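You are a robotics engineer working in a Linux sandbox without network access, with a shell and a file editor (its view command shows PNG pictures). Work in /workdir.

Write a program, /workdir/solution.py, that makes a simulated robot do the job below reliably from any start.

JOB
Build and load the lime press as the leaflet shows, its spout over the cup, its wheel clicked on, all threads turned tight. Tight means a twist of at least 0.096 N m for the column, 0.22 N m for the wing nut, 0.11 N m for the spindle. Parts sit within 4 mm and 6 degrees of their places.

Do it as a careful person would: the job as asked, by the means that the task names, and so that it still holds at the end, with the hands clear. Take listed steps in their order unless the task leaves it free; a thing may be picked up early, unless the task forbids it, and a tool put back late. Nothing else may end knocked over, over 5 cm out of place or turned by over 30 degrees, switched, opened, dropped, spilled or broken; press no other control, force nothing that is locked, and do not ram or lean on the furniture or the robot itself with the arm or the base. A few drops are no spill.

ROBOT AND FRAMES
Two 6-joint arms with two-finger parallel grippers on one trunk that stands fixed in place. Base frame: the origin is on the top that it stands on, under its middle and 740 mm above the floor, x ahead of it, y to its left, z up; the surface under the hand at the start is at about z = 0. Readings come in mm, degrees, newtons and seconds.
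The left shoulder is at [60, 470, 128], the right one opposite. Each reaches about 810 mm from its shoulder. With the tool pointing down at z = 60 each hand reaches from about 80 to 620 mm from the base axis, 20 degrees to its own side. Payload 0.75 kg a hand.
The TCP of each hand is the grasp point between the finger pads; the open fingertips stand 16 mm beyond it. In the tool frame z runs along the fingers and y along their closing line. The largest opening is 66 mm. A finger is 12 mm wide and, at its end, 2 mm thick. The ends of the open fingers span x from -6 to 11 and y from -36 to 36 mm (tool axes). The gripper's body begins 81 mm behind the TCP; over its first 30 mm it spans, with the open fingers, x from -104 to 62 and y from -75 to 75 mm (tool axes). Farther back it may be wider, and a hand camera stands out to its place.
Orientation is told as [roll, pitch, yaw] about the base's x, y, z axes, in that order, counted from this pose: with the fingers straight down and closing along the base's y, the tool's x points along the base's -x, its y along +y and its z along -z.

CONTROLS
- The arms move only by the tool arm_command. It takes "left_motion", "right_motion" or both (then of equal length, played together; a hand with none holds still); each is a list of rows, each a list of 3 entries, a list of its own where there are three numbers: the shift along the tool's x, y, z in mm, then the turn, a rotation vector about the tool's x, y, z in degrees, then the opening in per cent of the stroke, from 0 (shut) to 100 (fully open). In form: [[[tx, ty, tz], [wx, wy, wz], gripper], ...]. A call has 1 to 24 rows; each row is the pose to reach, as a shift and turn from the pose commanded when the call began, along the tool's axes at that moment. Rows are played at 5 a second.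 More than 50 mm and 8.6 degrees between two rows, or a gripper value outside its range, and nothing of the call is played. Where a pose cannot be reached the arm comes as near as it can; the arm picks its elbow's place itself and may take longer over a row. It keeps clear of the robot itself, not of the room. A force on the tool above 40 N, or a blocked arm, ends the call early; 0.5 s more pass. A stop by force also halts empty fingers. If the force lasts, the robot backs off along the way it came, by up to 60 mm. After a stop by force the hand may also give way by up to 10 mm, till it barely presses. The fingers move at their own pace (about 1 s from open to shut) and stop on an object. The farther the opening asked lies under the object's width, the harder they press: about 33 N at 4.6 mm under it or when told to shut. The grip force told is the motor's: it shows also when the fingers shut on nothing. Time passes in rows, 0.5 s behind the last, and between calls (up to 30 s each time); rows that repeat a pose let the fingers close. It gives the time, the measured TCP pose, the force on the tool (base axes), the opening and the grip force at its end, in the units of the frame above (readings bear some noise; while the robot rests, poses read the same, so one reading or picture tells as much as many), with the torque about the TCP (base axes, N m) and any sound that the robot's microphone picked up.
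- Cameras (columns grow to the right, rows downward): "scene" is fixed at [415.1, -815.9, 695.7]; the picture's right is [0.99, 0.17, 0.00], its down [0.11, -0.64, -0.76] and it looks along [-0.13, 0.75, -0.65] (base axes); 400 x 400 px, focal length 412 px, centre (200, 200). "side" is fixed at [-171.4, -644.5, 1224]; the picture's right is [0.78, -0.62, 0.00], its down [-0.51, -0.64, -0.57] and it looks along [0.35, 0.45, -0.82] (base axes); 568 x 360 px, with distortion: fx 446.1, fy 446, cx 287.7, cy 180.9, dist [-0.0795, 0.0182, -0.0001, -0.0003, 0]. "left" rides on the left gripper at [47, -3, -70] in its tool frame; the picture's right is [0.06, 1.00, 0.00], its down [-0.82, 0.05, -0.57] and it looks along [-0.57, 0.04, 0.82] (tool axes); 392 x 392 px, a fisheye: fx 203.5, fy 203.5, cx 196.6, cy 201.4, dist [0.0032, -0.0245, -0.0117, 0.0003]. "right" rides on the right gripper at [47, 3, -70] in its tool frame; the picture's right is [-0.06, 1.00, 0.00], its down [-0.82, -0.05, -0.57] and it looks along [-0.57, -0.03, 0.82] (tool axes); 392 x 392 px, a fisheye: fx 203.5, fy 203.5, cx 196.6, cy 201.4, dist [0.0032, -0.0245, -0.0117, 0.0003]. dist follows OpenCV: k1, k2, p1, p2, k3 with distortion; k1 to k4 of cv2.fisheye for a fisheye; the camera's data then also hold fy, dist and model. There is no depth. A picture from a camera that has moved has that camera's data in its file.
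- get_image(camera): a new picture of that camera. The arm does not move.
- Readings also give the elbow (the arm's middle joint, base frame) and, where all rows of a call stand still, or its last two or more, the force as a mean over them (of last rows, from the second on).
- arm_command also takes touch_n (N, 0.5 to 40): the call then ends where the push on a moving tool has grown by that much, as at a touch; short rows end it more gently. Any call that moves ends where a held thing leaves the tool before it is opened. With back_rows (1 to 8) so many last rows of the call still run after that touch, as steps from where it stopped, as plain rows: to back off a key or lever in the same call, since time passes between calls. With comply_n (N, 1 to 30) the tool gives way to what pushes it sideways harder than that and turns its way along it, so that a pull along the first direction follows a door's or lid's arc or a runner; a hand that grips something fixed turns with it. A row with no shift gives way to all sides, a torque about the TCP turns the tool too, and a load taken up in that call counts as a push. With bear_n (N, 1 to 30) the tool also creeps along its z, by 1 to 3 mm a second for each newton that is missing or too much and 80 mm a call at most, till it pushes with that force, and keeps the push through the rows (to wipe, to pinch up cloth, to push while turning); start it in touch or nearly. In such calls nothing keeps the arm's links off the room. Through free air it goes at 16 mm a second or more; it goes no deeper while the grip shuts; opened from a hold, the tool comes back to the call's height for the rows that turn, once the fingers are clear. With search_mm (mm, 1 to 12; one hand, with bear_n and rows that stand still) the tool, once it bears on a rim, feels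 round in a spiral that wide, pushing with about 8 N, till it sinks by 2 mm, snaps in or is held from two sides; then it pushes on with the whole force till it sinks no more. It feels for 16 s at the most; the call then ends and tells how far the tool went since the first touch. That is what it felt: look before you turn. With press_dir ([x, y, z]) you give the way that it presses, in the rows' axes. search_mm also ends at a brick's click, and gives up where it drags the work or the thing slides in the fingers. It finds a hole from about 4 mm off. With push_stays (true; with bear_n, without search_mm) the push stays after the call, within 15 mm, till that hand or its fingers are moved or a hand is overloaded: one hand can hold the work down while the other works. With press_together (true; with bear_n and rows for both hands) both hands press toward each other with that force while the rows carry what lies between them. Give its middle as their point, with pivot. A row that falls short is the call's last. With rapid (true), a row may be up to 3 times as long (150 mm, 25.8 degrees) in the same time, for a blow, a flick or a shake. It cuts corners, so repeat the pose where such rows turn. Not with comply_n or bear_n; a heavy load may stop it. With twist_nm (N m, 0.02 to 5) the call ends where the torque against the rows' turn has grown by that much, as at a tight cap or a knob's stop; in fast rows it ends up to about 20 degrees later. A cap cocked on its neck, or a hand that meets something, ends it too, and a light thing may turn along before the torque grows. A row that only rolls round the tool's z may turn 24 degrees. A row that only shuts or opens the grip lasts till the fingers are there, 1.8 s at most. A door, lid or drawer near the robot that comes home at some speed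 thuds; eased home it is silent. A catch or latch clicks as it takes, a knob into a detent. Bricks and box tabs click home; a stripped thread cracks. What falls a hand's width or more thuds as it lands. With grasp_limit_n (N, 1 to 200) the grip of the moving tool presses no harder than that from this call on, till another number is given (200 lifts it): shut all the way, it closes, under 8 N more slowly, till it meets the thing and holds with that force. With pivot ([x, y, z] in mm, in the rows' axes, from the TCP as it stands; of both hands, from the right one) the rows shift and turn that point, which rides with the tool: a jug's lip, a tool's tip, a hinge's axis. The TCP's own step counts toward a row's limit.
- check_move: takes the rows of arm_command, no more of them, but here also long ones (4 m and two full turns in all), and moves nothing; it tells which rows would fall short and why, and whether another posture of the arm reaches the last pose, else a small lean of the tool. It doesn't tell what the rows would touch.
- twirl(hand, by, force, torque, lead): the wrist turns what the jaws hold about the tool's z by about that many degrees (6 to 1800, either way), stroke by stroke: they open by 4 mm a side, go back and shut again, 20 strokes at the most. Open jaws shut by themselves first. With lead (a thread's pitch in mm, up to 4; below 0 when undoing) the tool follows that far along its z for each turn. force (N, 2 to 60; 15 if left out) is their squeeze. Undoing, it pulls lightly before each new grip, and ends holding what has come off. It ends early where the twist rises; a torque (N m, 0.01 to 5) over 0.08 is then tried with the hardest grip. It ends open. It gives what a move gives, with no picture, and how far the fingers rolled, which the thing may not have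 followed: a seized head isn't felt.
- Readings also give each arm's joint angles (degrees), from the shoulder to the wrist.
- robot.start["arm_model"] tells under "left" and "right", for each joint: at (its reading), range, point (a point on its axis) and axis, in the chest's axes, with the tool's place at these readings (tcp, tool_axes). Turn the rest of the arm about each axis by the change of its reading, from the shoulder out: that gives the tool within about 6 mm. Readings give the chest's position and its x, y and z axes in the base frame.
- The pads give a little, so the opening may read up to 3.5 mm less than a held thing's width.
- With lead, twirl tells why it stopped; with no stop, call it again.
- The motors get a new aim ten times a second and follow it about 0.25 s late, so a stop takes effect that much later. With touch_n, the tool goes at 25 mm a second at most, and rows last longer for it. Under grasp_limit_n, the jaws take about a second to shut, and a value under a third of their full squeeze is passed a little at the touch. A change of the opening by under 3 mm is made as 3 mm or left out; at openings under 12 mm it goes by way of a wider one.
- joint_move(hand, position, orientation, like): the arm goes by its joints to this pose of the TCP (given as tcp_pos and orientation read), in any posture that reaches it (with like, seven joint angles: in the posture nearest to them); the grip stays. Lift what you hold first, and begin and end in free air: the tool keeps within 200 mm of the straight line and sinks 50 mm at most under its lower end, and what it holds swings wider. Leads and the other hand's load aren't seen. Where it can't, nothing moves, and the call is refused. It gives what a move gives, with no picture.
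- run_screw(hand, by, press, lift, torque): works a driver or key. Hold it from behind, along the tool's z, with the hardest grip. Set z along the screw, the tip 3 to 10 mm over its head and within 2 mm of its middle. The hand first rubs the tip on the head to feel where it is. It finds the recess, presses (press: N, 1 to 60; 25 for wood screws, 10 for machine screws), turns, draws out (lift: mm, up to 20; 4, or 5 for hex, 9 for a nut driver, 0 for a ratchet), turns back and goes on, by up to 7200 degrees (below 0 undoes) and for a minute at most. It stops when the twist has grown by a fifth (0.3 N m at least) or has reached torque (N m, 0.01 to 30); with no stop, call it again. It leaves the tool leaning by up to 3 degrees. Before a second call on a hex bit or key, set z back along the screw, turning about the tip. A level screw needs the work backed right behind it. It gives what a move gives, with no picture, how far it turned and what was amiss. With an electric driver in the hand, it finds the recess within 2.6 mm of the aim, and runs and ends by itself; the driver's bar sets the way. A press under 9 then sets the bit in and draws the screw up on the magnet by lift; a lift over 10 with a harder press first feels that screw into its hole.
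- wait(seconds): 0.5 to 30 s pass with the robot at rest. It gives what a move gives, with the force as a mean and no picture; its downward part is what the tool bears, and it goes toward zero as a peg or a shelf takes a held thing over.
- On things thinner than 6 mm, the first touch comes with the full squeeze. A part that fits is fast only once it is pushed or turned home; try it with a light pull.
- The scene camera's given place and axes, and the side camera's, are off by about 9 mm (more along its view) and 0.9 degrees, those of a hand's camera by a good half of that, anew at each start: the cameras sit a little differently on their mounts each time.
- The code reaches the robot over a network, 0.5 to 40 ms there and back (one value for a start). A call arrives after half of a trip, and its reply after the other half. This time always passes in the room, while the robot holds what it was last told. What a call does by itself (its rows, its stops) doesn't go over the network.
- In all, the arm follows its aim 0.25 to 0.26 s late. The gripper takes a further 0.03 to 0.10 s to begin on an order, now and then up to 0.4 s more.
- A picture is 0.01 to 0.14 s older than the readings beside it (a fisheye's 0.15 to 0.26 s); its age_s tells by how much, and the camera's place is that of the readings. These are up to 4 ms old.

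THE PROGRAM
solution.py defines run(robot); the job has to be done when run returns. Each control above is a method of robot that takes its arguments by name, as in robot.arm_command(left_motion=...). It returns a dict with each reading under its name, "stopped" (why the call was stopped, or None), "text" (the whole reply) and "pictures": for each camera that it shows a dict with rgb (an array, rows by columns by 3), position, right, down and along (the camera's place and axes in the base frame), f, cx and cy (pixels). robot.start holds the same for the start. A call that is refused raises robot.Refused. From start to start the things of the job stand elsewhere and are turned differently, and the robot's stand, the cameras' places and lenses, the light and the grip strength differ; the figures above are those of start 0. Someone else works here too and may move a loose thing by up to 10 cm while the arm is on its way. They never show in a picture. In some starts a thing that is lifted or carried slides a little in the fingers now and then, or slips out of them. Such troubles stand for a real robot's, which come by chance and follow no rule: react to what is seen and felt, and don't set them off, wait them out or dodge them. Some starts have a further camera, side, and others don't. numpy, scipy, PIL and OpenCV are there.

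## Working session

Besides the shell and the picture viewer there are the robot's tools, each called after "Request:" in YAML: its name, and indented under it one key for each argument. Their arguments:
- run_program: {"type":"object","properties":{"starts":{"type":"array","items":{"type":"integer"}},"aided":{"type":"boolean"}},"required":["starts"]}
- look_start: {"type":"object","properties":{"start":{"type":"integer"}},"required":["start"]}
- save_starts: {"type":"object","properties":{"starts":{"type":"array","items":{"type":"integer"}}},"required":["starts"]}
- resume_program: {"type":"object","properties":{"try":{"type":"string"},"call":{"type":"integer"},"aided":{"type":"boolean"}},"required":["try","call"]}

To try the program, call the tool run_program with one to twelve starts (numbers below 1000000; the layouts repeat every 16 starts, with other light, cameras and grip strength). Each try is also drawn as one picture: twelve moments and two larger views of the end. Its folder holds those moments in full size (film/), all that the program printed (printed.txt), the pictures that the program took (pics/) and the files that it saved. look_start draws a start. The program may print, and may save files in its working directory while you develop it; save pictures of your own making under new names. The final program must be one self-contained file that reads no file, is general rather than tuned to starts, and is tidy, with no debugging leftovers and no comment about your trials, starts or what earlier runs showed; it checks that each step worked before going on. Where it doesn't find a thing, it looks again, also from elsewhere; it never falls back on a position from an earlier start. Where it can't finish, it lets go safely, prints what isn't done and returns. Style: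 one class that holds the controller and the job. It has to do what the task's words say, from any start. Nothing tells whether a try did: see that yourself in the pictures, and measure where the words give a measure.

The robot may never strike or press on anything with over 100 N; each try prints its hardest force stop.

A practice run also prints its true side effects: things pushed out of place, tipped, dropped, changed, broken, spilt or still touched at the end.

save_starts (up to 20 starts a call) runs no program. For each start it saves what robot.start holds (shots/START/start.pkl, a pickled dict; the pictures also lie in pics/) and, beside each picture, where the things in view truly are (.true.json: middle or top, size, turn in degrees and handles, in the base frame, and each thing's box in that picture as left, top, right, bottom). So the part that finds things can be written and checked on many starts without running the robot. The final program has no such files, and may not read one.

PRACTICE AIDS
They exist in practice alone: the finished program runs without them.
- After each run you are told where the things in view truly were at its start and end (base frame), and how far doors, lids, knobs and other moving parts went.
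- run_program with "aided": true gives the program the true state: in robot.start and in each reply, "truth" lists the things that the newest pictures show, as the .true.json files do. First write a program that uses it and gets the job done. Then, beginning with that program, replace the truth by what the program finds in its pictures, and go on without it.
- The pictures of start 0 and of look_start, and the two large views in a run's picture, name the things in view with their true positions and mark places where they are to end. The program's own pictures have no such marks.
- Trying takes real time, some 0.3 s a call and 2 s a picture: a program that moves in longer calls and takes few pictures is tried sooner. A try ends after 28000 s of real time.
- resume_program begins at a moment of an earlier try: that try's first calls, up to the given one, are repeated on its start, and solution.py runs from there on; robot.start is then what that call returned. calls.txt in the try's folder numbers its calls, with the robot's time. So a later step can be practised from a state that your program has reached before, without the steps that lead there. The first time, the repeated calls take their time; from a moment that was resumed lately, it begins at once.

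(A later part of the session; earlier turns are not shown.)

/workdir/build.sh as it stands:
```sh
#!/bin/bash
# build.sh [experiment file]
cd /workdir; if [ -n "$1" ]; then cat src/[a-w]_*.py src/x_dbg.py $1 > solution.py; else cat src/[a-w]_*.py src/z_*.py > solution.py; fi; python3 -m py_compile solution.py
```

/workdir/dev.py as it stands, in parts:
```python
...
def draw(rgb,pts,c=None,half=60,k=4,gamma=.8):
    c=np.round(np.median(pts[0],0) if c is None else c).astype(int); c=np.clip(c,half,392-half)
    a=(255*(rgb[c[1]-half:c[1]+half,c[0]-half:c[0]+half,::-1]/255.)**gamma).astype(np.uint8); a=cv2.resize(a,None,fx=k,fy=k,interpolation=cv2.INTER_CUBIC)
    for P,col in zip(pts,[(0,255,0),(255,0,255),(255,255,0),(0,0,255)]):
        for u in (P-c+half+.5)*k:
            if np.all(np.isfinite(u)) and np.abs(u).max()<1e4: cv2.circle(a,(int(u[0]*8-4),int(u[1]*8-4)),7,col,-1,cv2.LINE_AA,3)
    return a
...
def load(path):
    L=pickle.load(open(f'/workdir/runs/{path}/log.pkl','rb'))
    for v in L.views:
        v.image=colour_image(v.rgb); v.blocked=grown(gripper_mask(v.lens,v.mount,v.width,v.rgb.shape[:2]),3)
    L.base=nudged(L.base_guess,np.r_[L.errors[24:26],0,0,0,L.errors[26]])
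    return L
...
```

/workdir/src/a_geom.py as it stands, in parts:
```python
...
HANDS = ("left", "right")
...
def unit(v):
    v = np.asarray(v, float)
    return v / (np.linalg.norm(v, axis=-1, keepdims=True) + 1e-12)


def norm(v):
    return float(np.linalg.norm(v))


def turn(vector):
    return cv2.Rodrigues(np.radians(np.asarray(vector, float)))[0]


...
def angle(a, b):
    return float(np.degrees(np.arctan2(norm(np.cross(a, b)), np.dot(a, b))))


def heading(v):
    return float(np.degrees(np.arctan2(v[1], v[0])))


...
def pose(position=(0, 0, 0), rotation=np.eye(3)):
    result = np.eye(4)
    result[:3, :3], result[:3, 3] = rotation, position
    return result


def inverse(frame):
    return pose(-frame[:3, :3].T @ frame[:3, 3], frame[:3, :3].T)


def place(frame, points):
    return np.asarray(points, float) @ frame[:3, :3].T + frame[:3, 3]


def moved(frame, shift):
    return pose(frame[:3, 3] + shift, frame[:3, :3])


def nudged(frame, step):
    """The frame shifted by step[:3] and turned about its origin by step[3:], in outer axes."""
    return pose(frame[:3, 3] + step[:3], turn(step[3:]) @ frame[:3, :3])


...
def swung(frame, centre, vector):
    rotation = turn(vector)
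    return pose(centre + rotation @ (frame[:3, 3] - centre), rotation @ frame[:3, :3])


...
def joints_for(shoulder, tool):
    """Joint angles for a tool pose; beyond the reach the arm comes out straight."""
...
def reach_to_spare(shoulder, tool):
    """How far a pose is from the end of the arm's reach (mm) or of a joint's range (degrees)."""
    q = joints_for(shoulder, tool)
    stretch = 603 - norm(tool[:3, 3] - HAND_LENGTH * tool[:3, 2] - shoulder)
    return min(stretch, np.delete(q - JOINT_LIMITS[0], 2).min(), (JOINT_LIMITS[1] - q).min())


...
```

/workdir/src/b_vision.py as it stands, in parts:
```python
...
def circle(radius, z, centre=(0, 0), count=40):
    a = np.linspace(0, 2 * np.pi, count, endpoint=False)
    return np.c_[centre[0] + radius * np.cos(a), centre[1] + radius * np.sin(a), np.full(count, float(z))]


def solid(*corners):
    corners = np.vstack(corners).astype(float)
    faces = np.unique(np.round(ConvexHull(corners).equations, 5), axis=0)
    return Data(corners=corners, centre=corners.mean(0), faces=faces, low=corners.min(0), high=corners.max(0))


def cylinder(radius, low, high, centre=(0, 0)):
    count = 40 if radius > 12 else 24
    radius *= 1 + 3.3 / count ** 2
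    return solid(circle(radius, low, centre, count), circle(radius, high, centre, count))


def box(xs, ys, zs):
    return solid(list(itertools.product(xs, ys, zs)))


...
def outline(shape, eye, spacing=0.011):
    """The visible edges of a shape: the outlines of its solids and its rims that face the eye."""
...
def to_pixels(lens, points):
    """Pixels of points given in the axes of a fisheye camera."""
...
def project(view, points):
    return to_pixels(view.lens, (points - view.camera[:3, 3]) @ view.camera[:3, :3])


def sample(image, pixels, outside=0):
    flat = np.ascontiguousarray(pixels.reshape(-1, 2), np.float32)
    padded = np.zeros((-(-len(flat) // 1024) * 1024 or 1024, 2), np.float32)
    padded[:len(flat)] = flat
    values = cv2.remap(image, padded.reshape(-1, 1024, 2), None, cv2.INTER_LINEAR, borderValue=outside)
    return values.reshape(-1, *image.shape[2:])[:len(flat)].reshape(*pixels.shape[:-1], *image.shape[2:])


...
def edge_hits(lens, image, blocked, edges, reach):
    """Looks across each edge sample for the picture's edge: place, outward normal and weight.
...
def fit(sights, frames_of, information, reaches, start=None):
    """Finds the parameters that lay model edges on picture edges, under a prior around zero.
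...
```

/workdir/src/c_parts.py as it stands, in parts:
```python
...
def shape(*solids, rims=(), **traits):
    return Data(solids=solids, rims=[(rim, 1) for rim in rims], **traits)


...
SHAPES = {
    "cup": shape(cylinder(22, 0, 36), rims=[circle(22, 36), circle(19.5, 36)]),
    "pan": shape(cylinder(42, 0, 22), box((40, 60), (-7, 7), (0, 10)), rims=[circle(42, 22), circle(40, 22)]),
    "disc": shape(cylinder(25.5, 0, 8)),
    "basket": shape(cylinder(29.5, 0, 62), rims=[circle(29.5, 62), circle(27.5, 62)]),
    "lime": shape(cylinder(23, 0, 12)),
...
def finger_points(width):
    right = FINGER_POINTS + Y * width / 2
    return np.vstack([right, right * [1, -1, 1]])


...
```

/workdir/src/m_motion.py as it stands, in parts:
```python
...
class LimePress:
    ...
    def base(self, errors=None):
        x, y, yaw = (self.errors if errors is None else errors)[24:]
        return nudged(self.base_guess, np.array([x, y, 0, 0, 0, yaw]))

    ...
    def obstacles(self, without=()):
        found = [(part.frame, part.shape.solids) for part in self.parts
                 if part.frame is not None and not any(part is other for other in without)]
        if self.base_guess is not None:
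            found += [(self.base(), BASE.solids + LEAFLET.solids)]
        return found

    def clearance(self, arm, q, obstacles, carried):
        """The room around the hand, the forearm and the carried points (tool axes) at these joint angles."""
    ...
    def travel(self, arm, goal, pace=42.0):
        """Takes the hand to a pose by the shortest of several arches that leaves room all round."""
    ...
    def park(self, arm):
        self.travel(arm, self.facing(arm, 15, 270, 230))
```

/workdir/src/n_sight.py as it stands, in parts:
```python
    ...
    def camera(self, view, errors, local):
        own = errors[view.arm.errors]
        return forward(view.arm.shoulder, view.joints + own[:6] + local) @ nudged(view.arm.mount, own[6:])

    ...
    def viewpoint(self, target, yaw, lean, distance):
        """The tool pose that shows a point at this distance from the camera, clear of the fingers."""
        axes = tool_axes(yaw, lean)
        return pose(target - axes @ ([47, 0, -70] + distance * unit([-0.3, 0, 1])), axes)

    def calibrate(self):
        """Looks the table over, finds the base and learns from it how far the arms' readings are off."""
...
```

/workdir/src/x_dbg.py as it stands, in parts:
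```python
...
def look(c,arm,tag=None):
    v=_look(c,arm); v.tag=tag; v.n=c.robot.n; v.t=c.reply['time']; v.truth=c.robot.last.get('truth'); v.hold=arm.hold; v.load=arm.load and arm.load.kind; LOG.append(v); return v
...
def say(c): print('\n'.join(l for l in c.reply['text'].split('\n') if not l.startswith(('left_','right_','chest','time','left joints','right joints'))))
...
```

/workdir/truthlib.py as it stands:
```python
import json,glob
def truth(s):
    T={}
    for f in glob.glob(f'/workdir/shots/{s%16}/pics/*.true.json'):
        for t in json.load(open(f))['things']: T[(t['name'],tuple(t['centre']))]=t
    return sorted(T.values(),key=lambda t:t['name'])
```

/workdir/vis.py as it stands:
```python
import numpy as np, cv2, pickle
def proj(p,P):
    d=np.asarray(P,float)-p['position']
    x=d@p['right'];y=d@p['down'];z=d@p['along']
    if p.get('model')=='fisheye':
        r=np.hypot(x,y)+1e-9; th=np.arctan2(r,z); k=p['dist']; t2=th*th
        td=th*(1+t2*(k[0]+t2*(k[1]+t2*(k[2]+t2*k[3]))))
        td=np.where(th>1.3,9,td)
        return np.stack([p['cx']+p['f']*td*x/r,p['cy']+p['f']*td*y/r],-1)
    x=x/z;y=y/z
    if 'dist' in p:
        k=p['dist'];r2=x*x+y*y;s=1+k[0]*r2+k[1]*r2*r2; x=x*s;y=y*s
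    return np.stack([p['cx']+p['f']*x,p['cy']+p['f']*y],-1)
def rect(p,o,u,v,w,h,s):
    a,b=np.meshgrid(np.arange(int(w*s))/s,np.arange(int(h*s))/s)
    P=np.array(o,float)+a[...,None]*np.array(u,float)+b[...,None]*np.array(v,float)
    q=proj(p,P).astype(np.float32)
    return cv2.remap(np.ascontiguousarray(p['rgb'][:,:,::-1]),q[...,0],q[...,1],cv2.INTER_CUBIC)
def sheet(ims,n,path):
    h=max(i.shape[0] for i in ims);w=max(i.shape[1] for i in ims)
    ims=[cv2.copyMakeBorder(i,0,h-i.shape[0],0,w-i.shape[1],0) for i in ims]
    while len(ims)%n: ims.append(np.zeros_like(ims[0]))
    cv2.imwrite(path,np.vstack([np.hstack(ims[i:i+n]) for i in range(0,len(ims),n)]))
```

View /workdir/v/a.png

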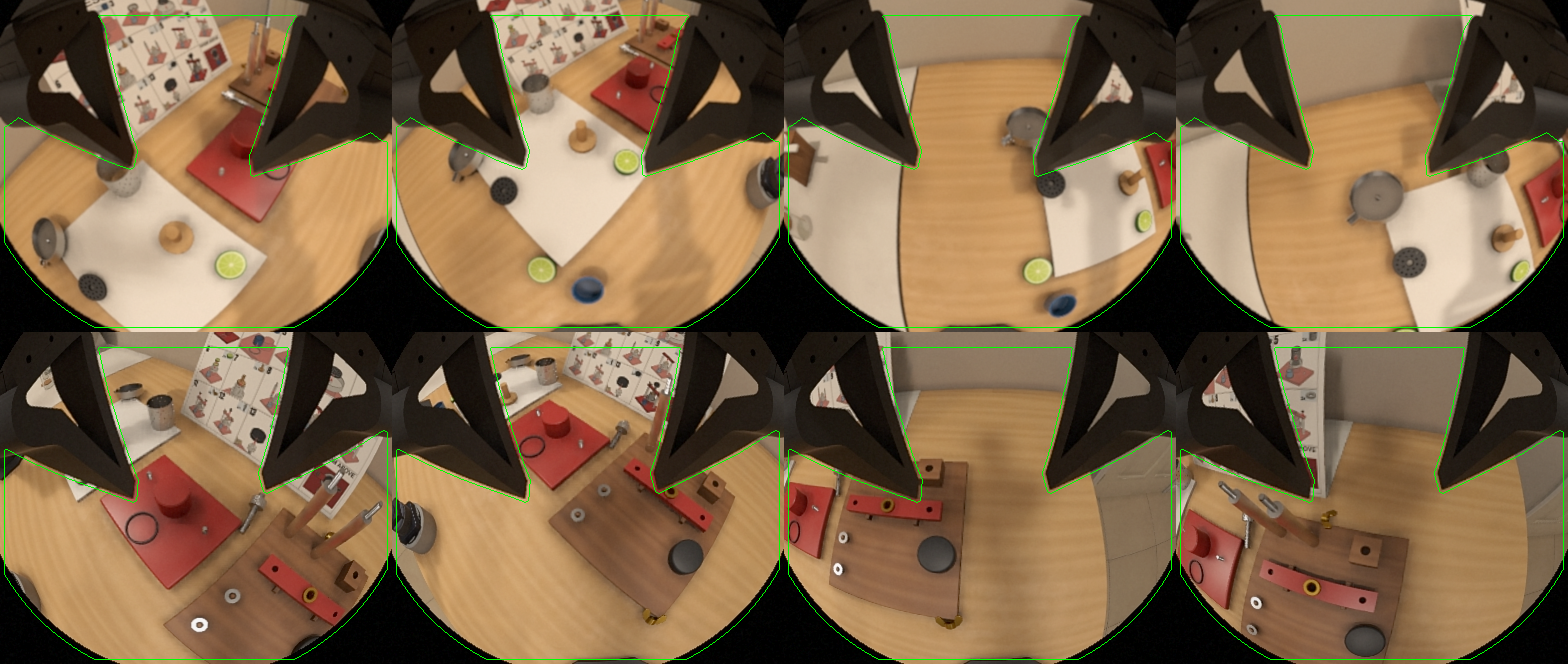

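```bash
cd /workdir; cat > t7.py <<'E'
from dev import *
from collections import defaultdict
S=defaultdict(list); W=[]
for s in range(12):
    L=load(f'008_start{s}'); T=truth(s); b=[t for t in T if 'base' in t['name']][0]['centre']
    off=L.base[:3,3]-[b[0],b[1],0]
    for h in HANDS:
        V=[v for v in L.views if v.arm.name==h][:4]
        px=np.vstack([v.rgb[v.blocked==0] for v in V]).astype(float)+4
        g=np.log(px); ch=np.c_[g[:,0]-g[:,1],g[:,2]-g[:,1]]; br=px[:,1]
        m=(br>np.percentile(br,50))&(px.max(1)<250); w=(ch[m,0]-ch[m,1]); sel=w<np.percentile(w,8); white=np.median(ch[m][sel],0); lev=np.percentile(br,75)
        W.append(np.r_[white,lev])
        for v in V:
            im=cv2.GaussianBlur(v.rgb.astype(np.float32),(0,0),.7)+4
            def add(n,P):
                u=project(v,np.array(P,float)+off); ok=(sample(v.blocked,u,1)==0)&(np.linalg.norm(P-v.camera[:3,3],axis=1)<420)
                if ok.all():
                    c=np.median(sample(im,u),0); S[n].append([np.log(c[0]/c[1])-white[0],np.log(c[2]/c[1])-white[1],np.log(c[1]/lev)])
            for t in T:
                n=t['name'].split()[-1]; c=np.array(t['centre']); r,z={'cup':(10,12),'pan':(22,-4),'disc':(12,4),'basket':(14,25),'slice':(10,6),'plunger':(15,-18),'column':(1,65),'crossbar':(0,4),'washer':(7,1),'nut':(3,0),'spindle':(3,0),'base':(0,0)}[n]
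                if n=='crossbar': add(n,c+np.array([[0,40,4],[0,-40,4]])); add('tray',c+np.array([[-100,30,-21.],[-40,60,-21]]))
                elif n=='base': add('table',c+np.array([[-120,0,-30.],[-120,80,-30],[-120,-60,-30]])); add('board',c+np.array([[40,270,-20.],[-30,260,-20]]))
                else: add(n,c+circle(r,z,count=12))
print(np.percentile(W,[0,50,100],0))
for n,a in S.items(): print(n.ljust(9),len(a),*[np.percentile(np.array(a)[:,i],[3,25,50,75,97]) for i in range(3)])
E
python3 t7.py
```

```text
[[ -0.03  -0.17 127.  ]
 [  0.03  -0.07 169.  ]
 [  0.11  -0.02 211.  ]]
pan       28 [0.   0.04 0.05 0.06 0.08] [-0.08 -0.06 -0.05 -0.04  0.01] [-0.77 -0.68 -0.54 -0.48 -0.22]
slice     54 [-0.13 -0.12 -0.11 -0.1  -0.04] [-0.88 -0.82 -0.72 -0.59  0.08] [-0.07  0.1   0.16  0.22  0.4 ]
board     46 [-0.03  0.    0.01  0.01  0.02] [-0.02 -0.01 -0.01 -0.    0.03] [0.08 0.17 0.21 0.26 0.31]
basket    33 [0.01 0.02 0.03 0.06 0.14] [-0.14 -0.07 -0.06 -0.04 -0.02] [-1.01 -0.91 -0.82 -0.71 -0.63]
plunger   43 [0.2  0.22 0.24 0.25 0.28] [-0.45 -0.41 -0.38 -0.34 -0.29] [-0.52 -0.42 -0.36 -0.29 -0.16]
disc      41 [-0.02 -0.02 -0.01  0.    0.02] [-0.01  0.01  0.02  0.03  0.04] [-1.53 -1.38 -1.13 -1.   -0.83]
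cup       23 [-0.65 -0.5  -0.36 -0.25 -0.12] [0.22 0.34 0.39 0.43 0.53] [-1.89 -1.58 -1.25 -1.18 -0.68]
column    50 [-0.04 -0.02 -0.01  0.03  0.19] [-0.28 -0.01  0.03  0.05  0.08] [-0.59 -0.41 -0.21  0.1   0.3 ]
crossbar  42 [0.63 0.73 1.03 1.09 1.13] [-0.1  -0.07 -0.05 -0.01  0.02] [-1.26 -1.13 -1.01 -0.69 -0.4 ]
table     15 [0.16 0.18 0.18 0.19 0.2 ] [-0.33 -0.32 -0.31 -0.29 -0.28] [-0.17 -0.05  0.02  0.08  0.16]
washer    80 [-0.08 -0.01  0.01  0.05  0.1 ] [-0.08 -0.01  0.03  0.05  0.11] [-0.55 -0.28 -0.01  0.37  0.59]
nut       72 [0.09 0.19 0.3  0.36 0.41] [-1.21 -1.02 -0.88 -0.62 -0.28] [-1.47 -1.02 -0.73 -0.47 -0.15]
tray      41 [0.29 0.31 0.32 0.34 0.38] [-0.38 -0.33 -0.31 -0.28 -0.25] [-0.82 -0.62 -0.5  -0.44 -0.37]
spindle   31 [-0.    0.05  0.09  0.14  0.47] [-0.31 -0.14 -0.11 -0.02  0.04] [-1.06 -0.74 -0.56 -0.37 -0.14]
```

```bash
cd /workdir; cat > src/d_search.py <<'E'


# ---------------------------------------------------------------- finding parts in pictures

def ramp(values, low, high):
    return np.clip((values - low) / (high - low), 0, 1)


def white_of(views):
    """The colour of a white-grey surface in a camera's pictures, from its least warm bright pixels."""
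    colours = np.log(np.vstack([view.rgb[view.blocked == 0] for view in views]) + 4.0)
    level = np.percentile(colours[:, 1], 75)
    colours = colours[(colours[:, 1] > np.median(colours[:, 1])) & (colours.max(1) < np.log(250))]
    warmth = colours[:, 0] - colours[:, 2]
    white = np.median(colours[warmth <= np.percentile(warmth, 8)], 0)
    return np.clip(white - white[1], [-0.08, 0, -0.2], [0.13, 0, 0.05]) + level


CUES = ("blue", "green", "red", "brass", "black", "grey", "steel", "wood")


def cue_images(rgb, white):
    """How much each pixel looks like each of the materials in CUES."""
    red, light, blue = cv2.split((np.log(cv2.GaussianBlur(rgb.astype(np.float32), (0, 0), 0.6) + 4) - white).astype(np.float32))
    red, blue = red - light, blue - light
    neutral = ramp(red - blue, 0.4, 0.24) * ramp(blue - red, 0.4, 0.25)
    return dict(zip(CUES, (
        ramp(blue - red, 0.2, 0.45), ramp(red, 0.06, -0.03) * ramp(blue, -0.2, -0.45), ramp(red + blue, 0.25, 0.5),
        ramp(blue + 0.3 * red, -0.38, -0.6) * ramp(red, -0.02, 0.05), neutral * ramp(light, -0.55, -0.9),
        neutral * ramp(light, -0.05, -0.3) * ramp(light, -1.4, -1.0), neutral,
        ramp(red - blue, 0.3, 0.5) * ramp(red, 0.36, 0.28) * ramp(red, 0.05, 0.15))))


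GRID_STEP = 2.0
GRID = np.stack(np.meshgrid(np.arange(40, 640, GRID_STEP), np.arange(-600, 600, GRID_STEP), indexing="ij"), -1)


def plan_view(views, cue, height, window):
    """A cue on a level plane, as all views together show it, and how well each place is seen."""
    points = np.dstack([GRID[window], np.full(GRID[window].shape[:2], float(height))])
    total, seen = 0.0, 0.0
    for view in views:
        pixels, ray = project(view, points), view.camera[:3, 3] - points
        distance = np.linalg.norm(ray, axis=2)
        weight = (sample(view.blocked, pixels, 1) == 0) * ramp(ray[..., 2] / distance, 0.4, 1) ** 2 * (300 / distance) ** 2
        total, seen = total + weight * sample(view.cues[cue], pixels), seen + weight
    return (total / (seen + 1e-3)).astype(np.float32), seen
E
cat > ex.py <<'E'
KIND={'cup':'cup','pan':'pan','disc':'disc','basket':'basket','slice':'lime','plunger':'plunger','column':'column','crossbar':'crossbar','washer':'washer','nut':'nut','spindle':'spindle'}
def experiment(c):
    views=c.calibrate(); left,right=c.arms.values()
    b=np.array(TRUTH['red press base'][0]['centre'])*[1,1,0]; off=c.base()[:3,3]-b
    todo=[]
    for n,ts in TRUTH.items():
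        k=KIND.get(n.split()[-1])
        for t in ts if k else []:
            p=np.array(t['centre'])+off; c.parts.append(Data(kind=k,shape=SHAPES[k],frame=pose(p-Z*t['size'][2]/2,turn(Z*t['yaw'])) if t['tilt']<30 else None))
            if k=='column': todo.append((k,p+Z*60)); 
            elif k=='crossbar': todo+=[(k,p+Y*45),(k,p-Y*45),('block',p+[68,-88,5])]
            elif k=='basket': todo.append((k,p+Z*10))
            elif k in('nut',) or not any(k==x[0] for x in todo): todo.append((k,p))
    V=views[4:8]; w=white_of(V)
    for v in V: v.cues=cue_images(v.rgb,w)
    win=np.s_[60:280,60:280]; m,s=plan_view(V,'black',25,win); m=cv2.blur(m,(20,20))*2-cv2.blur(m,(44,44))*2; i=np.unravel_index(m.argmax(),m.shape); todo.append(('wheel',np.r_[GRID[win][i],22]))
    todo+=[('stud',place(c.base(),[28,70,30])),('stud',place(c.base(),[28,-70,30])),('ped',place(c.base(),[28,0,50]))]
    print([(k,p.round()) for k,p in todo if k in('wheel','block')])
    for arm in (left,right):
        for k,p in todo:
            if (p[1]>c.base()[1,3]+10)!=(arm is left): continue
            az=heading(p-arm.shoulder); n=0
            for roll,lean in ((0,20),(65,0),(130,-10),(0,-20),(-65,0),(-130,-10),(40,30),(-40,30),(90,15),(-90,15)):
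                for d in (115,135,165):
                    g=c.viewpoint(p,az+roll,lean,d+25*(k in('pan','basket','crossbar')))
                    if reach_to_spare(arm.shoulder,g)>3 and c.clearance(arm,joints_for(arm.shoulder,g),c.obstacles(),finger_points(66))>14: break
                else: continue
                try:
                    if not c.travel(arm,g): print(k,roll,lean,'short'); say(c)
                except Trouble as e: print(k,roll,lean,e); continue
                c.look(arm,(k,tuple(p))); n+=1
                if n>=5: break
        c.park(arm)
E
./build.sh ex.py
```

```text
(no output)
```

Request:
run_program:
  starts: [3,0]
  aided: true

```text
start 3: the program ran to its end; ended at 591 s after 357 calls; force stops 0; side effects: none; picture: runs/009_start3/film.png
truly, at the start (base frame, mm): red press base middle [356.0, 20.0, 30.0], turned -90.0 degrees; blue juice cup middle [198.0, 298.0, 18.0], turned 52.0 degrees; juice pan middle [505.0, 312.0, 24.0], turned -29.0 degrees; black drain disc middle [363.0, 336.0, 14.0], turned -91.0 degrees; steel basket middle [470.0, 197.0, 41.0], turned -91.0 degrees; lime slice middle [242.0, 483.0, 6.0], turned 4.0 degrees; lime slice middle [290.0, 188.0, 16.0], turned 129.0 degrees; wooden plunger middle [377.0, 204.0, 38.0], turned -91.0 degrees; red crossbar middle [401.0, -235.0, 31.0], turned -90.0 degrees; washer middle [336.0, -147.0, 22.0], turned -90.0 degrees; washer middle [276.0, -147.0, 22.0], turned -90.0 degrees; column middle [471.0, -150.0, 94.0], turned -90.0 degrees; wing nut middle [336.0, -215.0, 20.0], turned -90.0 degrees; column middle [471.0, -210.0, 94.0], turned -90.0 degrees; wing nut middle [276.0, -215.0, 20.0], turned -90.0 degrees; spindle middle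 [492.0, -356.0, 19.0], turned -125.0 degrees
truly, at the end (base frame, mm): red press base middle [356.0, 20.0, 30.0], turned -90.0 degrees; blue juice cup middle [198.0, 298.0, 18.0], turned 52.0 degrees; juice pan middle [505.0, 312.0, 24.0], turned -29.0 degrees; black drain disc middle [363.0, 336.0, 14.0], turned -91.0 degrees; steel basket middle [470.0, 197.0, 41.0], turned -91.0 degrees; lime slice middle [242.0, 483.0, 6.0], turned 4.0 degrees; lime slice middle [290.0, 188.0, 16.0], turned 129.0 degrees; wooden plunger middle [377.0, 204.0, 38.0], turned -91.0 degrees; red crossbar middle [401.0, -235.0, 31.0], turned -90.0 degrees; washer middle [336.0, -147.0, 22.0], turned -90.0 degrees; washer middle [276.0, -147.0, 22.0], turned -90.0 degrees; column middle [471.0, -150.0, 94.0], turned -90.0 degrees; wing nut middle [336.0, -215.0, 20.0], turned -90.0 degrees; column middle [471.0, -210.0, 94.0], turned -90.0 degrees; wing nut middle [276.0, -215.0, 20.0], turned -90.0 degrees; spindle middle [473.0, -482.0, 12.0], turned -173.0 degrees
[('block', array([ 463., -324.,   36.])), ('wheel', array([ 302., -340.,   22.]))]
lime 130 -10 short
left hand out of reach, approached as far as the arm can: row 12 (row 12: the arm would meet the robot's body; short by 12.0 mm and 1.0 degrees)

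start 0: the program ran to its end; ended at 579 s after 358 calls; force stops 0; side effects: none; picture: runs/009_start0/film.png
truly, at the start (base frame, mm): red press base middle [306.0, -30.0, 30.0], turned -90.0 degrees; blue juice cup middle [201.0, 385.0, 18.0], turned -132.0 degrees; juice pan middle [424.0, 347.0, 21.0], turned -123.0 degrees; black drain disc middle [278.0, 328.0, 14.0], turned -166.0 degrees; steel basket middle [445.0, 132.0, 41.0], turned 180.0 degrees; lime slice middle [122.0, 271.0, 6.0], turned -13.0 degrees; lime slice middle [226.0, 148.0, 16.0], turned 130.0 degrees; wooden plunger middle [313.0, 165.0, 38.0], turned -90.0 degrees; red crossbar middle [349.0, -286.0, 31.0], turned -89.0 degrees; washer middle [282.0, -199.0, 22.0], turned -89.0 degrees; washer middle [222.0, -200.0, 22.0], turned -89.0 degrees; column middle [418.0, -201.0, 94.0], turned -89.0 degrees; wing nut middle [387.0, -327.0, 18.0], turned 55.0 degrees; column middle [418.0, -260.0, 94.0], turned -89.0 degrees; wing nut middle [192.0, -387.0, 18.0], turned -53.0 degrees; spindle middle [544.0, -387.0, 12.0], turned -58.0 degrees
truly, at the end (base frame, mm): red press base middle [306.0, -30.0, 30.0], turned -90.0 degrees; blue juice cup middle [201.0, 385.0, 18.0], turned -132.0 degrees; juice pan middle [424.0, 347.0, 21.0], turned -123.0 degrees; black drain disc middle [278.0, 328.0, 14.0], turned -166.0 degrees; steel basket middle [445.0, 132.0, 41.0], turned 180.0 degrees; lime slice middle [122.0, 271.0, 6.0], turned -13.0 degrees; lime slice middle [226.0, 148.0, 16.0], turned 130.0 degrees; wooden plunger middle [405.0, 186.0, 38.0], turned -89.0 degrees; red crossbar middle [349.0, -286.0, 31.0], turned -89.0 degrees; washer middle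 [282.0, -199.0, 22.0], turned -89.0 degrees; washer middle [222.0, -200.0, 22.0], turned -89.0 degrees; column middle [418.0, -201.0, 94.0], turned -89.0 degrees; wing nut middle [387.0, -327.0, 18.0], turned 55.0 degrees; column middle [418.0, -260.0, 94.0], turned -89.0 degrees; wing nut middle [192.0, -387.0, 18.0], turned -53.0 degrees; spindle middle [544.0, -387.0, 12.0], turned -58.0 degrees
[('block', array([ 422., -370.,   36.])), ('wheel', array([ 456., -408.,   22.]))]
cup 130 -10 short
left hand out of reach, approached as far as the arm can: row 7 (row 7: the arm would meet the robot's body; short by 1.0 mm and 7.0 degrees)
nut 65 0 short
right hand out of reach, approached as far as the arm can: row 6 (row 6: the arm would meet the robot's body; short by 1.0 mm and 7.0 degrees)
```

```bash
cd /workdir; cat > t5.py <<'E'
from dev import *
def crop(v,p,mm,size=260):
    p=np.array(p); d=p-v.camera[:3,3]; z=unit(d); x=unit(np.cross(z,-Z if abs(z[2])<.97 else v.camera[:3,1])); y=np.cross(z,x)
    a,b=np.meshgrid(*[np.linspace(-mm/2,mm/2,size)]*2); u=project(v,p-a[...,None]*x-b[...,None]*y).astype(np.float32)
    return (255*(cv2.remap(v.rgb[:,:,::-1].copy(),u,None,cv2.INTER_CUBIC)/255.)**.75).astype(np.uint8)
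if __name__=='__main__':
    ims=[]
    for a in sys.argv[1:]:
        s,k,mm,*j=a.split(':'); L=load(f'009_start{s}'); V=[v for v in L.views if v.tag and v.tag[0]==k][5*int(j[0]) if j else 0:][:5]
        ims+=[crop(v,v.tag[1],float(mm)) for v in V]+[np.zeros((260,260,3),np.uint8)]*(5-len(V))
    sheet(ims,5,'v/a.png')
E
python3 t5.py 3:pan:130 3:plunger:85 3:nut:52 0:nut:52
```

```text
(no output)
```

View /workdir/v/a.png

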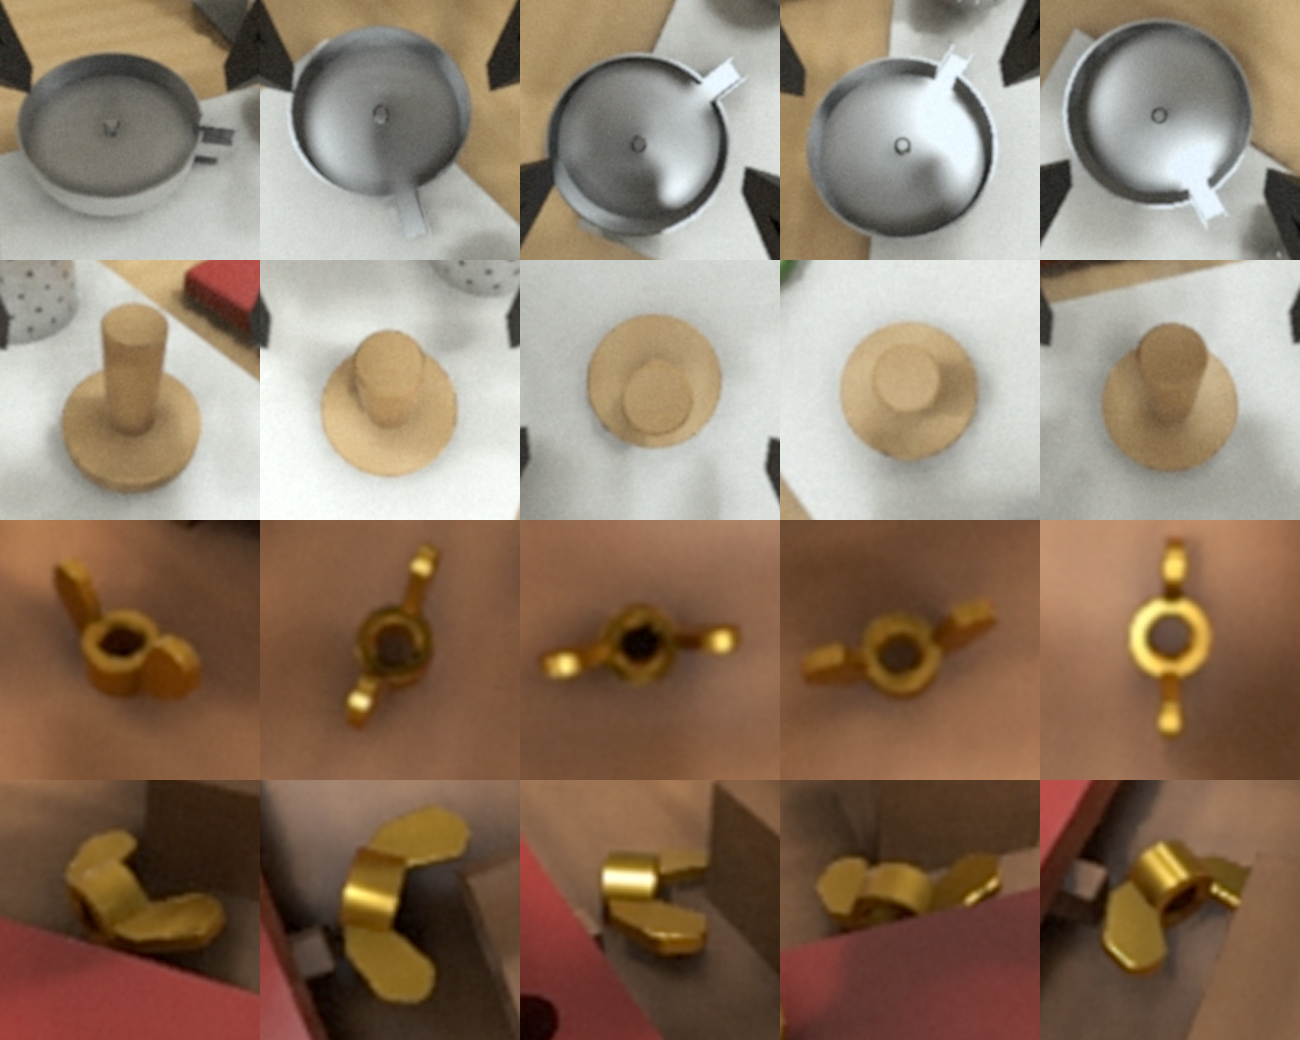

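```bash
cd /workdir; python3 t5.py 0:spindle:100 0:wheel:75 3:column:75 3:block:75 && python3 -c "
import cv2
a=cv2.imread('v/a.png'); cv2.imwrite('v/a.png',cv2.resize(a,None,fx=.8,fy=.8,interpolation=cv2.INTER_AREA))"
```

```text
(no output)
```

View /workdir/v/a.png

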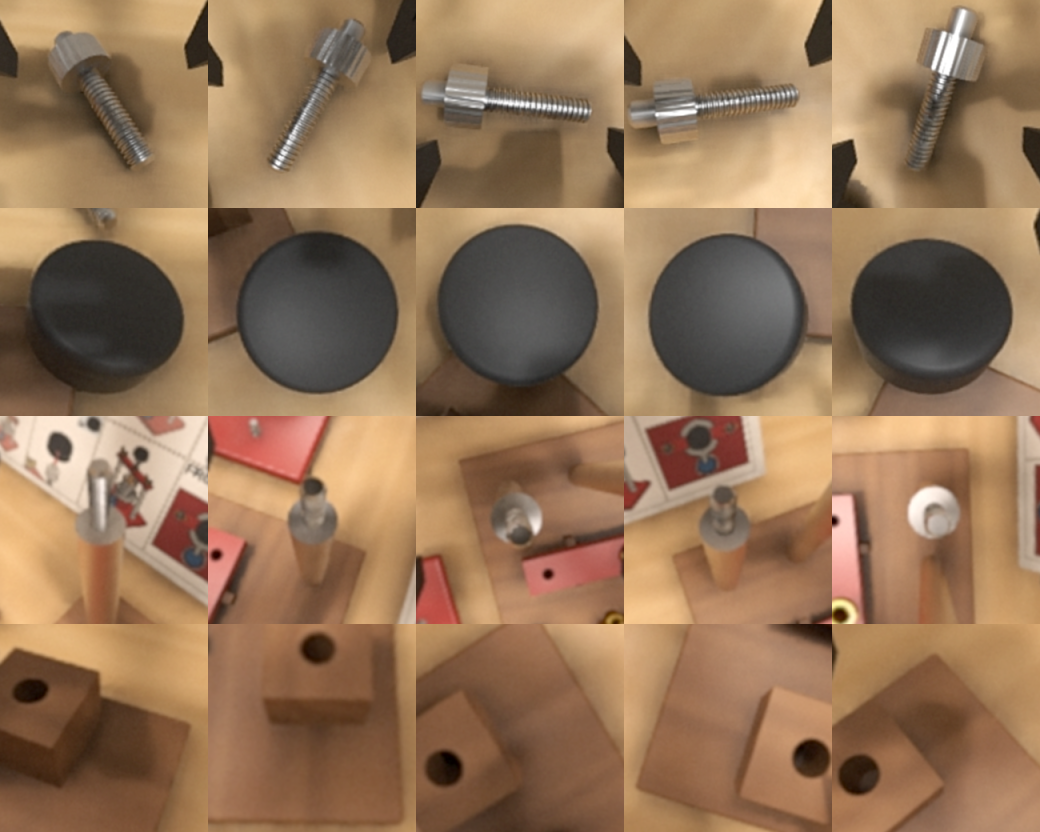

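```bash
cd /workdir; cat >> src/d_search.py <<'E'


def fit_part(form, guess, views, doubt, reaches, wobble=0.12):
    """Lays a shape on its edges in the views. doubt: how far the guess may be off (shift and turn)."""
    middle = place(guess, form.middle)

    def frame_of(x):
        return moved(swung(guess, middle, x[3:6]), x[:3])

    def frames_of(x):
        frame = frame_of(x)
        return [pose(rotation=turn([*x[6 + 2 * index:][:2], 0])) @ inverse(view.camera) @ frame
                for index, view in enumerate(views)]

    sights = [Data(lens=view.lens, image=view.image, blocked=view.blocked, edges=lambda eye: outline(form, eye))
              for view in views]
    information = np.eye(6 + 2 * len(views)) / (wobble if len(views) > 1 else 0.01) ** 2
    information[:6, :6] = np.diag(np.asarray(doubt, float) ** -2) if np.ndim(doubt) == 1 else np.linalg.inv(doubt)
    result = fit(sights, frames_of, information, reaches)
    result.frame, result.doubt = frame_of(result.x), np.linalg.inv(result.information)[:6, :6]
    return result
E
python3 - <<'E'
s=open('/workdir/src/c_parts.py').read()
s=s.replace('''    return Data(solids=solids, rims=[(rim, 1) for rim in rims], **traits)''','''    corners = np.vstack([body.corners for body in solids])
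    return Data(solids=solids, rims=[(rim, 1) for rim in rims], middle=Z * corners[:, 2].max() / 2, **traits)''')
open('/workdir/src/c_parts.py','w').write(s)
E
cat > dims.py <<'E'
from dev import *
from scipy.optimize import least_squares
from scipy.spatial import cKDTree
def cone(r0,z0,r1,z1,c=(0,0)): return solid(circle(r0,z0,c),circle(r1,z1,c))
def wing(P,t,s): return solid([[s*x,y,z] for x,z in P for y in(-t,t)])
M={
'cup':(lambda a:shape(cone(a[2],0,a[0],36),rims=[circle(a[0],36),circle(a[1],36)]),[22,19.5,22]),
'pan':(lambda a:shape(cylinder(a[0],0,27),box((38,a[3]),(-a[4],a[4]),(a[5],a[6])),rims=[circle(a[0],27),circle(a[1],27),circle(a[1],a[2])]) ,[42,40,13,60,6,11,20]),
'disc':(lambda a:shape(cylinder(a[0],0,a[1]),rims=[circle(a[2],a[1])]),[25.5,8,4.5]),
'basket':(lambda a:shape(cylinder(a[0],0,62),rims=[circle(a[0],62),circle(a[1],62)]),[29.5,27.5]),
'lime':(lambda a:shape(cylinder(a[0],0,a[1]),rims=[circle(a[2],a[1])]),[23,12,20.5]),
'plunger':(lambda a:shape(cylinder(a[0],0,a[1]),cylinder(a[2],a[1],a[3]),rims=[circle(a[2],a[3])]),[25.5,8,8,56]),
'column':(lambda a:shape(cylinder(a[0],0,a[1]),cylinder(a[2],a[1],a[3]),rims=[circle(a[0],a[1])]),[9.5,137,4,167]),
'crossbar':(lambda a:shape(box((-a[0],a[0]),(-a[1],a[1]),(0,a[2])),cylinder(a[3],a[2],a[4]),rims=[circle(a[5],a[4]),circle(a[6],a[2],(a[7],0)),circle(a[6],a[2],(-a[7],0))]),[88,15,12,12,18,6.5,4.7,70]),
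'washer':(lambda a:shape(cylinder(a[0],0,3),rims=[circle(a[1],3)]),[11,5]),
'nut':(lambda a:shape(cylinder(a[0],0,a[1]),*[wing(np.reshape(a[3:],(-1,2)),a[2],s) for s in(1,-1)]),[8,10,1.7, 7,2, 14,4, 19.5,11, 19,18, 15,21, 10,17, 7,9]),
'spindle':(lambda a:shape(cylinder(a[0],0,a[1]),cylinder(a[2],a[1],a[3]),cylinder(a[4],a[3],a[5])),[6,50,14,66,5,78]),
'wheel':(lambda a:shape(solid(circle(a[0],0),circle(a[0],a[1]-a[2]),circle(a[0]-a[2],a[1]))),[28,20,2]),
'block':(lambda a:shape(box((-a[0],a[0]),(-a[0],a[0]),(0,a[1])),rims=[circle(a[2],a[1]),np.array([[-1,-1,0],[1,-1,0],[1,1,0],[-1,1,0]])*a[0]+Z*a[1]]),[19,30,6.5]),
'stud':(lambda a:shape(cylinder(a[0],0,a[1])),[4,16]),
'ped':(lambda a:shape(solid(circle(a[0],0),circle(a[0],a[1]-1.5),circle(a[0]-1.5,a[1])),rims=[circle(a[0]-.7,a[1]-.7)]),[30,39]),
}
def go(s,k,guess=None,j=0,n=5,doubt=(3,3,2,2,2,8),show=True,reaches=(8,5,3),fixz=False):
    L=CACHE.setdefault(s,None) or load(f'009_start{s}'); CACHE[s]=L
    V=[v for v in L.views if v.tag and v.tag[0]==k][5*j:][:n]; mk,a=M[k]; a=np.array(a,float); a0=a.copy(); p=np.array(V[0].tag[1]); form=mk(a)
    G=guess(p,form,L) if guess else pose(p-form.middle)
    r=fit_part(form,G,V,doubt,reaches); F=r.frame; nu=np.c_[r.x[6:].reshape(-1,2),np.zeros(len(V))].ravel()
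    def cam(v,n,F): return pose(Z*n[2]*5,turn([n[0],n[1],0]))@inverse(v.camera)@F
    x=np.r_[a,np.zeros(6),nu]; na=len(a)
    for reach in (3,2,1.5):
        H=[]; form=mk(x[:na]); Fx=nudged(F,x[na:na+6])
        for v,n in zip(V,x[na+6:].reshape(-1,3)):
            C=cam(v,n,Fx); f,nr,w,_=edge_hits(v.lens,v.image,v.blocked,place(C,outline(form,inverse(C)[:3,3],.008)),reach); H.append((f[w>.1],nr[w>.1],w[w>.1]))
        def res(x):
            form=mk(x[:na]); Fx=nudged(F,x[na:na+6]); R=[]
            for v,n,(f,nr,w) in zip(V,x[na+6:].reshape(-1,3),H):
                C=cam(v,n,Fx); px=to_pixels(v.lens,place(C,outline(form,inverse(C)[:3,3],.003))); t=unit(px[:,1]-px[:,0]); N=t[:,::-1]*[1,-1]; N*=np.where(((px[:,2]-px[:,0])*N).sum(1)>0,-1,1)[:,None]
                i=cKDTree(np.c_[px[:,0],N*3]).query(np.c_[f,nr*3])[1]; g=((px[i,0]-f)*N[i]).sum(1); R.append(np.sqrt(w)*g/np.sqrt(1+(g/.7)**2)/.7)
            return np.r_[np.hstack(R),(x[:na]-a0)/3,x[na+6:]/.1,x[na:na+6]/[5,5,.05 if fixz else 5,*doubt[3:5],10]]
        for it in range(4):
            r0=res(x); J=np.array([res(x+e*.1)-res(x-e*.1) for e in np.eye(len(x))]).T*5; x=x-np.linalg.lstsq(J,r0,rcond=None)[0]
    sd=np.sqrt(np.diag(np.linalg.inv(J.T@J))); form=mk(x[:na]); Fx=nudged(F,x[na:na+6]); ims=[]; sup=fit_part(form,Fx,V,doubt,(2,2)).support
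    print(s,k,'dims',x[:na],'sd',sd[:na].round(1),'| origin',Fx[:3,3].round(1),'mid-truth',(place(Fx,form.middle)-p).round(1),'tilt %.1f yaw %.0f sup %.2f'%(angle(Fx[:3,2],Z),heading(Fx[:3,0]),sup))
    for v,n in list(zip(V,x[na+6:].reshape(-1,3)))[:3]:
        C=cam(v,n,Fx); u=to_pixels(v.lens,place(C,outline(form,inverse(C)[:3,3],.015)[:,0])); h=int(np.clip(np.ptp(u,axis=0).max()/2+8,25,110)); IMS.append(cv2.resize(draw(v.rgb,[u],(u.min(0)+u.max(0))/2,h,max(1,round(110/h))),(220,220),interpolation=cv2.INTER_AREA))
    return Fx,L
CACHE={}; IMS=[]
def lying(yaw,tilt=90,roll=0): return lambda p,f,L:pose(p-turn(Z*yaw)@turn(Y*tilt)@turn(Z*(90+roll))@f.middle,turn(Z*yaw)@turn(Y*tilt)@turn(Z*(90+roll)))
def yawed(yaw,d=(0,0,0)): return lambda p,f,L:pose(p-f.middle+d,turn(Z*yaw))
if __name__=='__main__':
    for s in (3,0):
        for k in ('cup','disc','basket','lime','washer'): go(s,k)
    IMS[:]=IMS[:15]
    go(3,'pan',yawed(-29-90,-turn(Z*-119)@X*9)); go(3,'plunger'); go(3,'column',yawed(0,(0,0,-60))); go(0,'column',yawed(0,(0,0,-60))); IMS[-3:]=[]
    sheet(IMS,6,'v/a.png')
E
python3 dims.py
```

```text
3 cup dims [21.85 18.9  21.86] sd [0.  0.  0.2] | origin [191.3 296.8  -0.6] mid-truth [-1.4 -0.2 -0.6] tilt 1.7 yaw 0 sup 0.82
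3 disc dims [25.16  6.33  4.63] sd [0.1 0.4 0.1] | origin [355.3 335.   11.6] mid-truth [-2.2  0.5  0.8] tilt 0.7 yaw -2 sup 0.94
3 basket dims [29.16 27.86] sd [0. 0.] | origin [466.2 197.9   8.1] mid-truth [  0.7   1.3 -12. ] tilt 2.7 yaw 1 sup 0.44
3 lime dims [22.23 11.51 20.58] sd [0.1 0.3 0.1] | origin [234.1 483.    1.5] mid-truth [-2.4  1.3  1.2] tilt 1.1 yaw 0 sup 0.90
3 washer dims [10.94  4.79] sd [0.1 0.1] | origin [ 330.8 -146.5   22. ] mid-truth [0.4 2.  1.5] tilt 1.8 yaw -2 sup 0.67
0 cup dims [22.01 18.95 22.17] sd [0.1 0.1 0.1] | origin [202.4 387.7  -1.3] mid-truth [-3.7 -1.1 -1.3] tilt 0.1 yaw -0 sup 0.87
0 disc dims [25.5   6.07  4.58] sd [0.1 0.4 0.1] | origin [279.8 331.   10.5] mid-truth [-3.3 -0.9 -0.5] tilt 0.4 yaw 3 sup 0.92
0 basket dims [29.31 27.78] sd [0. 0.] | origin [452.2 139.4   8.4] mid-truth [  0.7   2.2 -11.6] tilt 3.7 yaw 1 sup 0.50
0 lime dims [22.56 14.43 20.86] sd [0.  0.1 0. ] | origin [124.8 272.6  -4.2] mid-truth [-2.6 -2.3 -3. ] tilt 2.5 yaw 0 sup 0.81
0 washer dims [10.96  4.92] sd [0.1 0. ] | origin [ 289.3 -195.    21.6] mid-truth [2.2 0.1 1.1] tilt 1.5 yaw -4 sup 0.84
3 pan dims [41.46 40.66 13.   59.85  5.91 10.3  19.65] sd [0.  0.  3.  0.2 0.1 0.5 0.3] | origin [503.9 319.5   7.8] mid-truth [ 3.9  8.5 -2.7] tilt 3.2 yaw -120 sup 0.56
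3 plunger dims [25.31  9.38  8.71 54.06] sd [0.1 0.4 0.  0.4] | origin [370.8 202.4  12.5] mid-truth [-1.  -0.3  1.5] tilt 0.8 yaw -2 sup 0.67
3 column dims [  9.63 138.33   3.84 165.77] sd [0.  1.7 0.  1.8] | origin [ 465.1 -150.1   11.4] mid-truth [ -0.4   1.4 -59.8] tilt 0.1 yaw -1 sup 0.57
0 column dims [  9.77 138.2    3.91 166.97] sd [0.  0.9 0.  0.9] | origin [ 424.3 -195.6   11.3] mid-truth [  0.8   1.6 -59.3] tilt 0.3 yaw -4 sup 0.70
```

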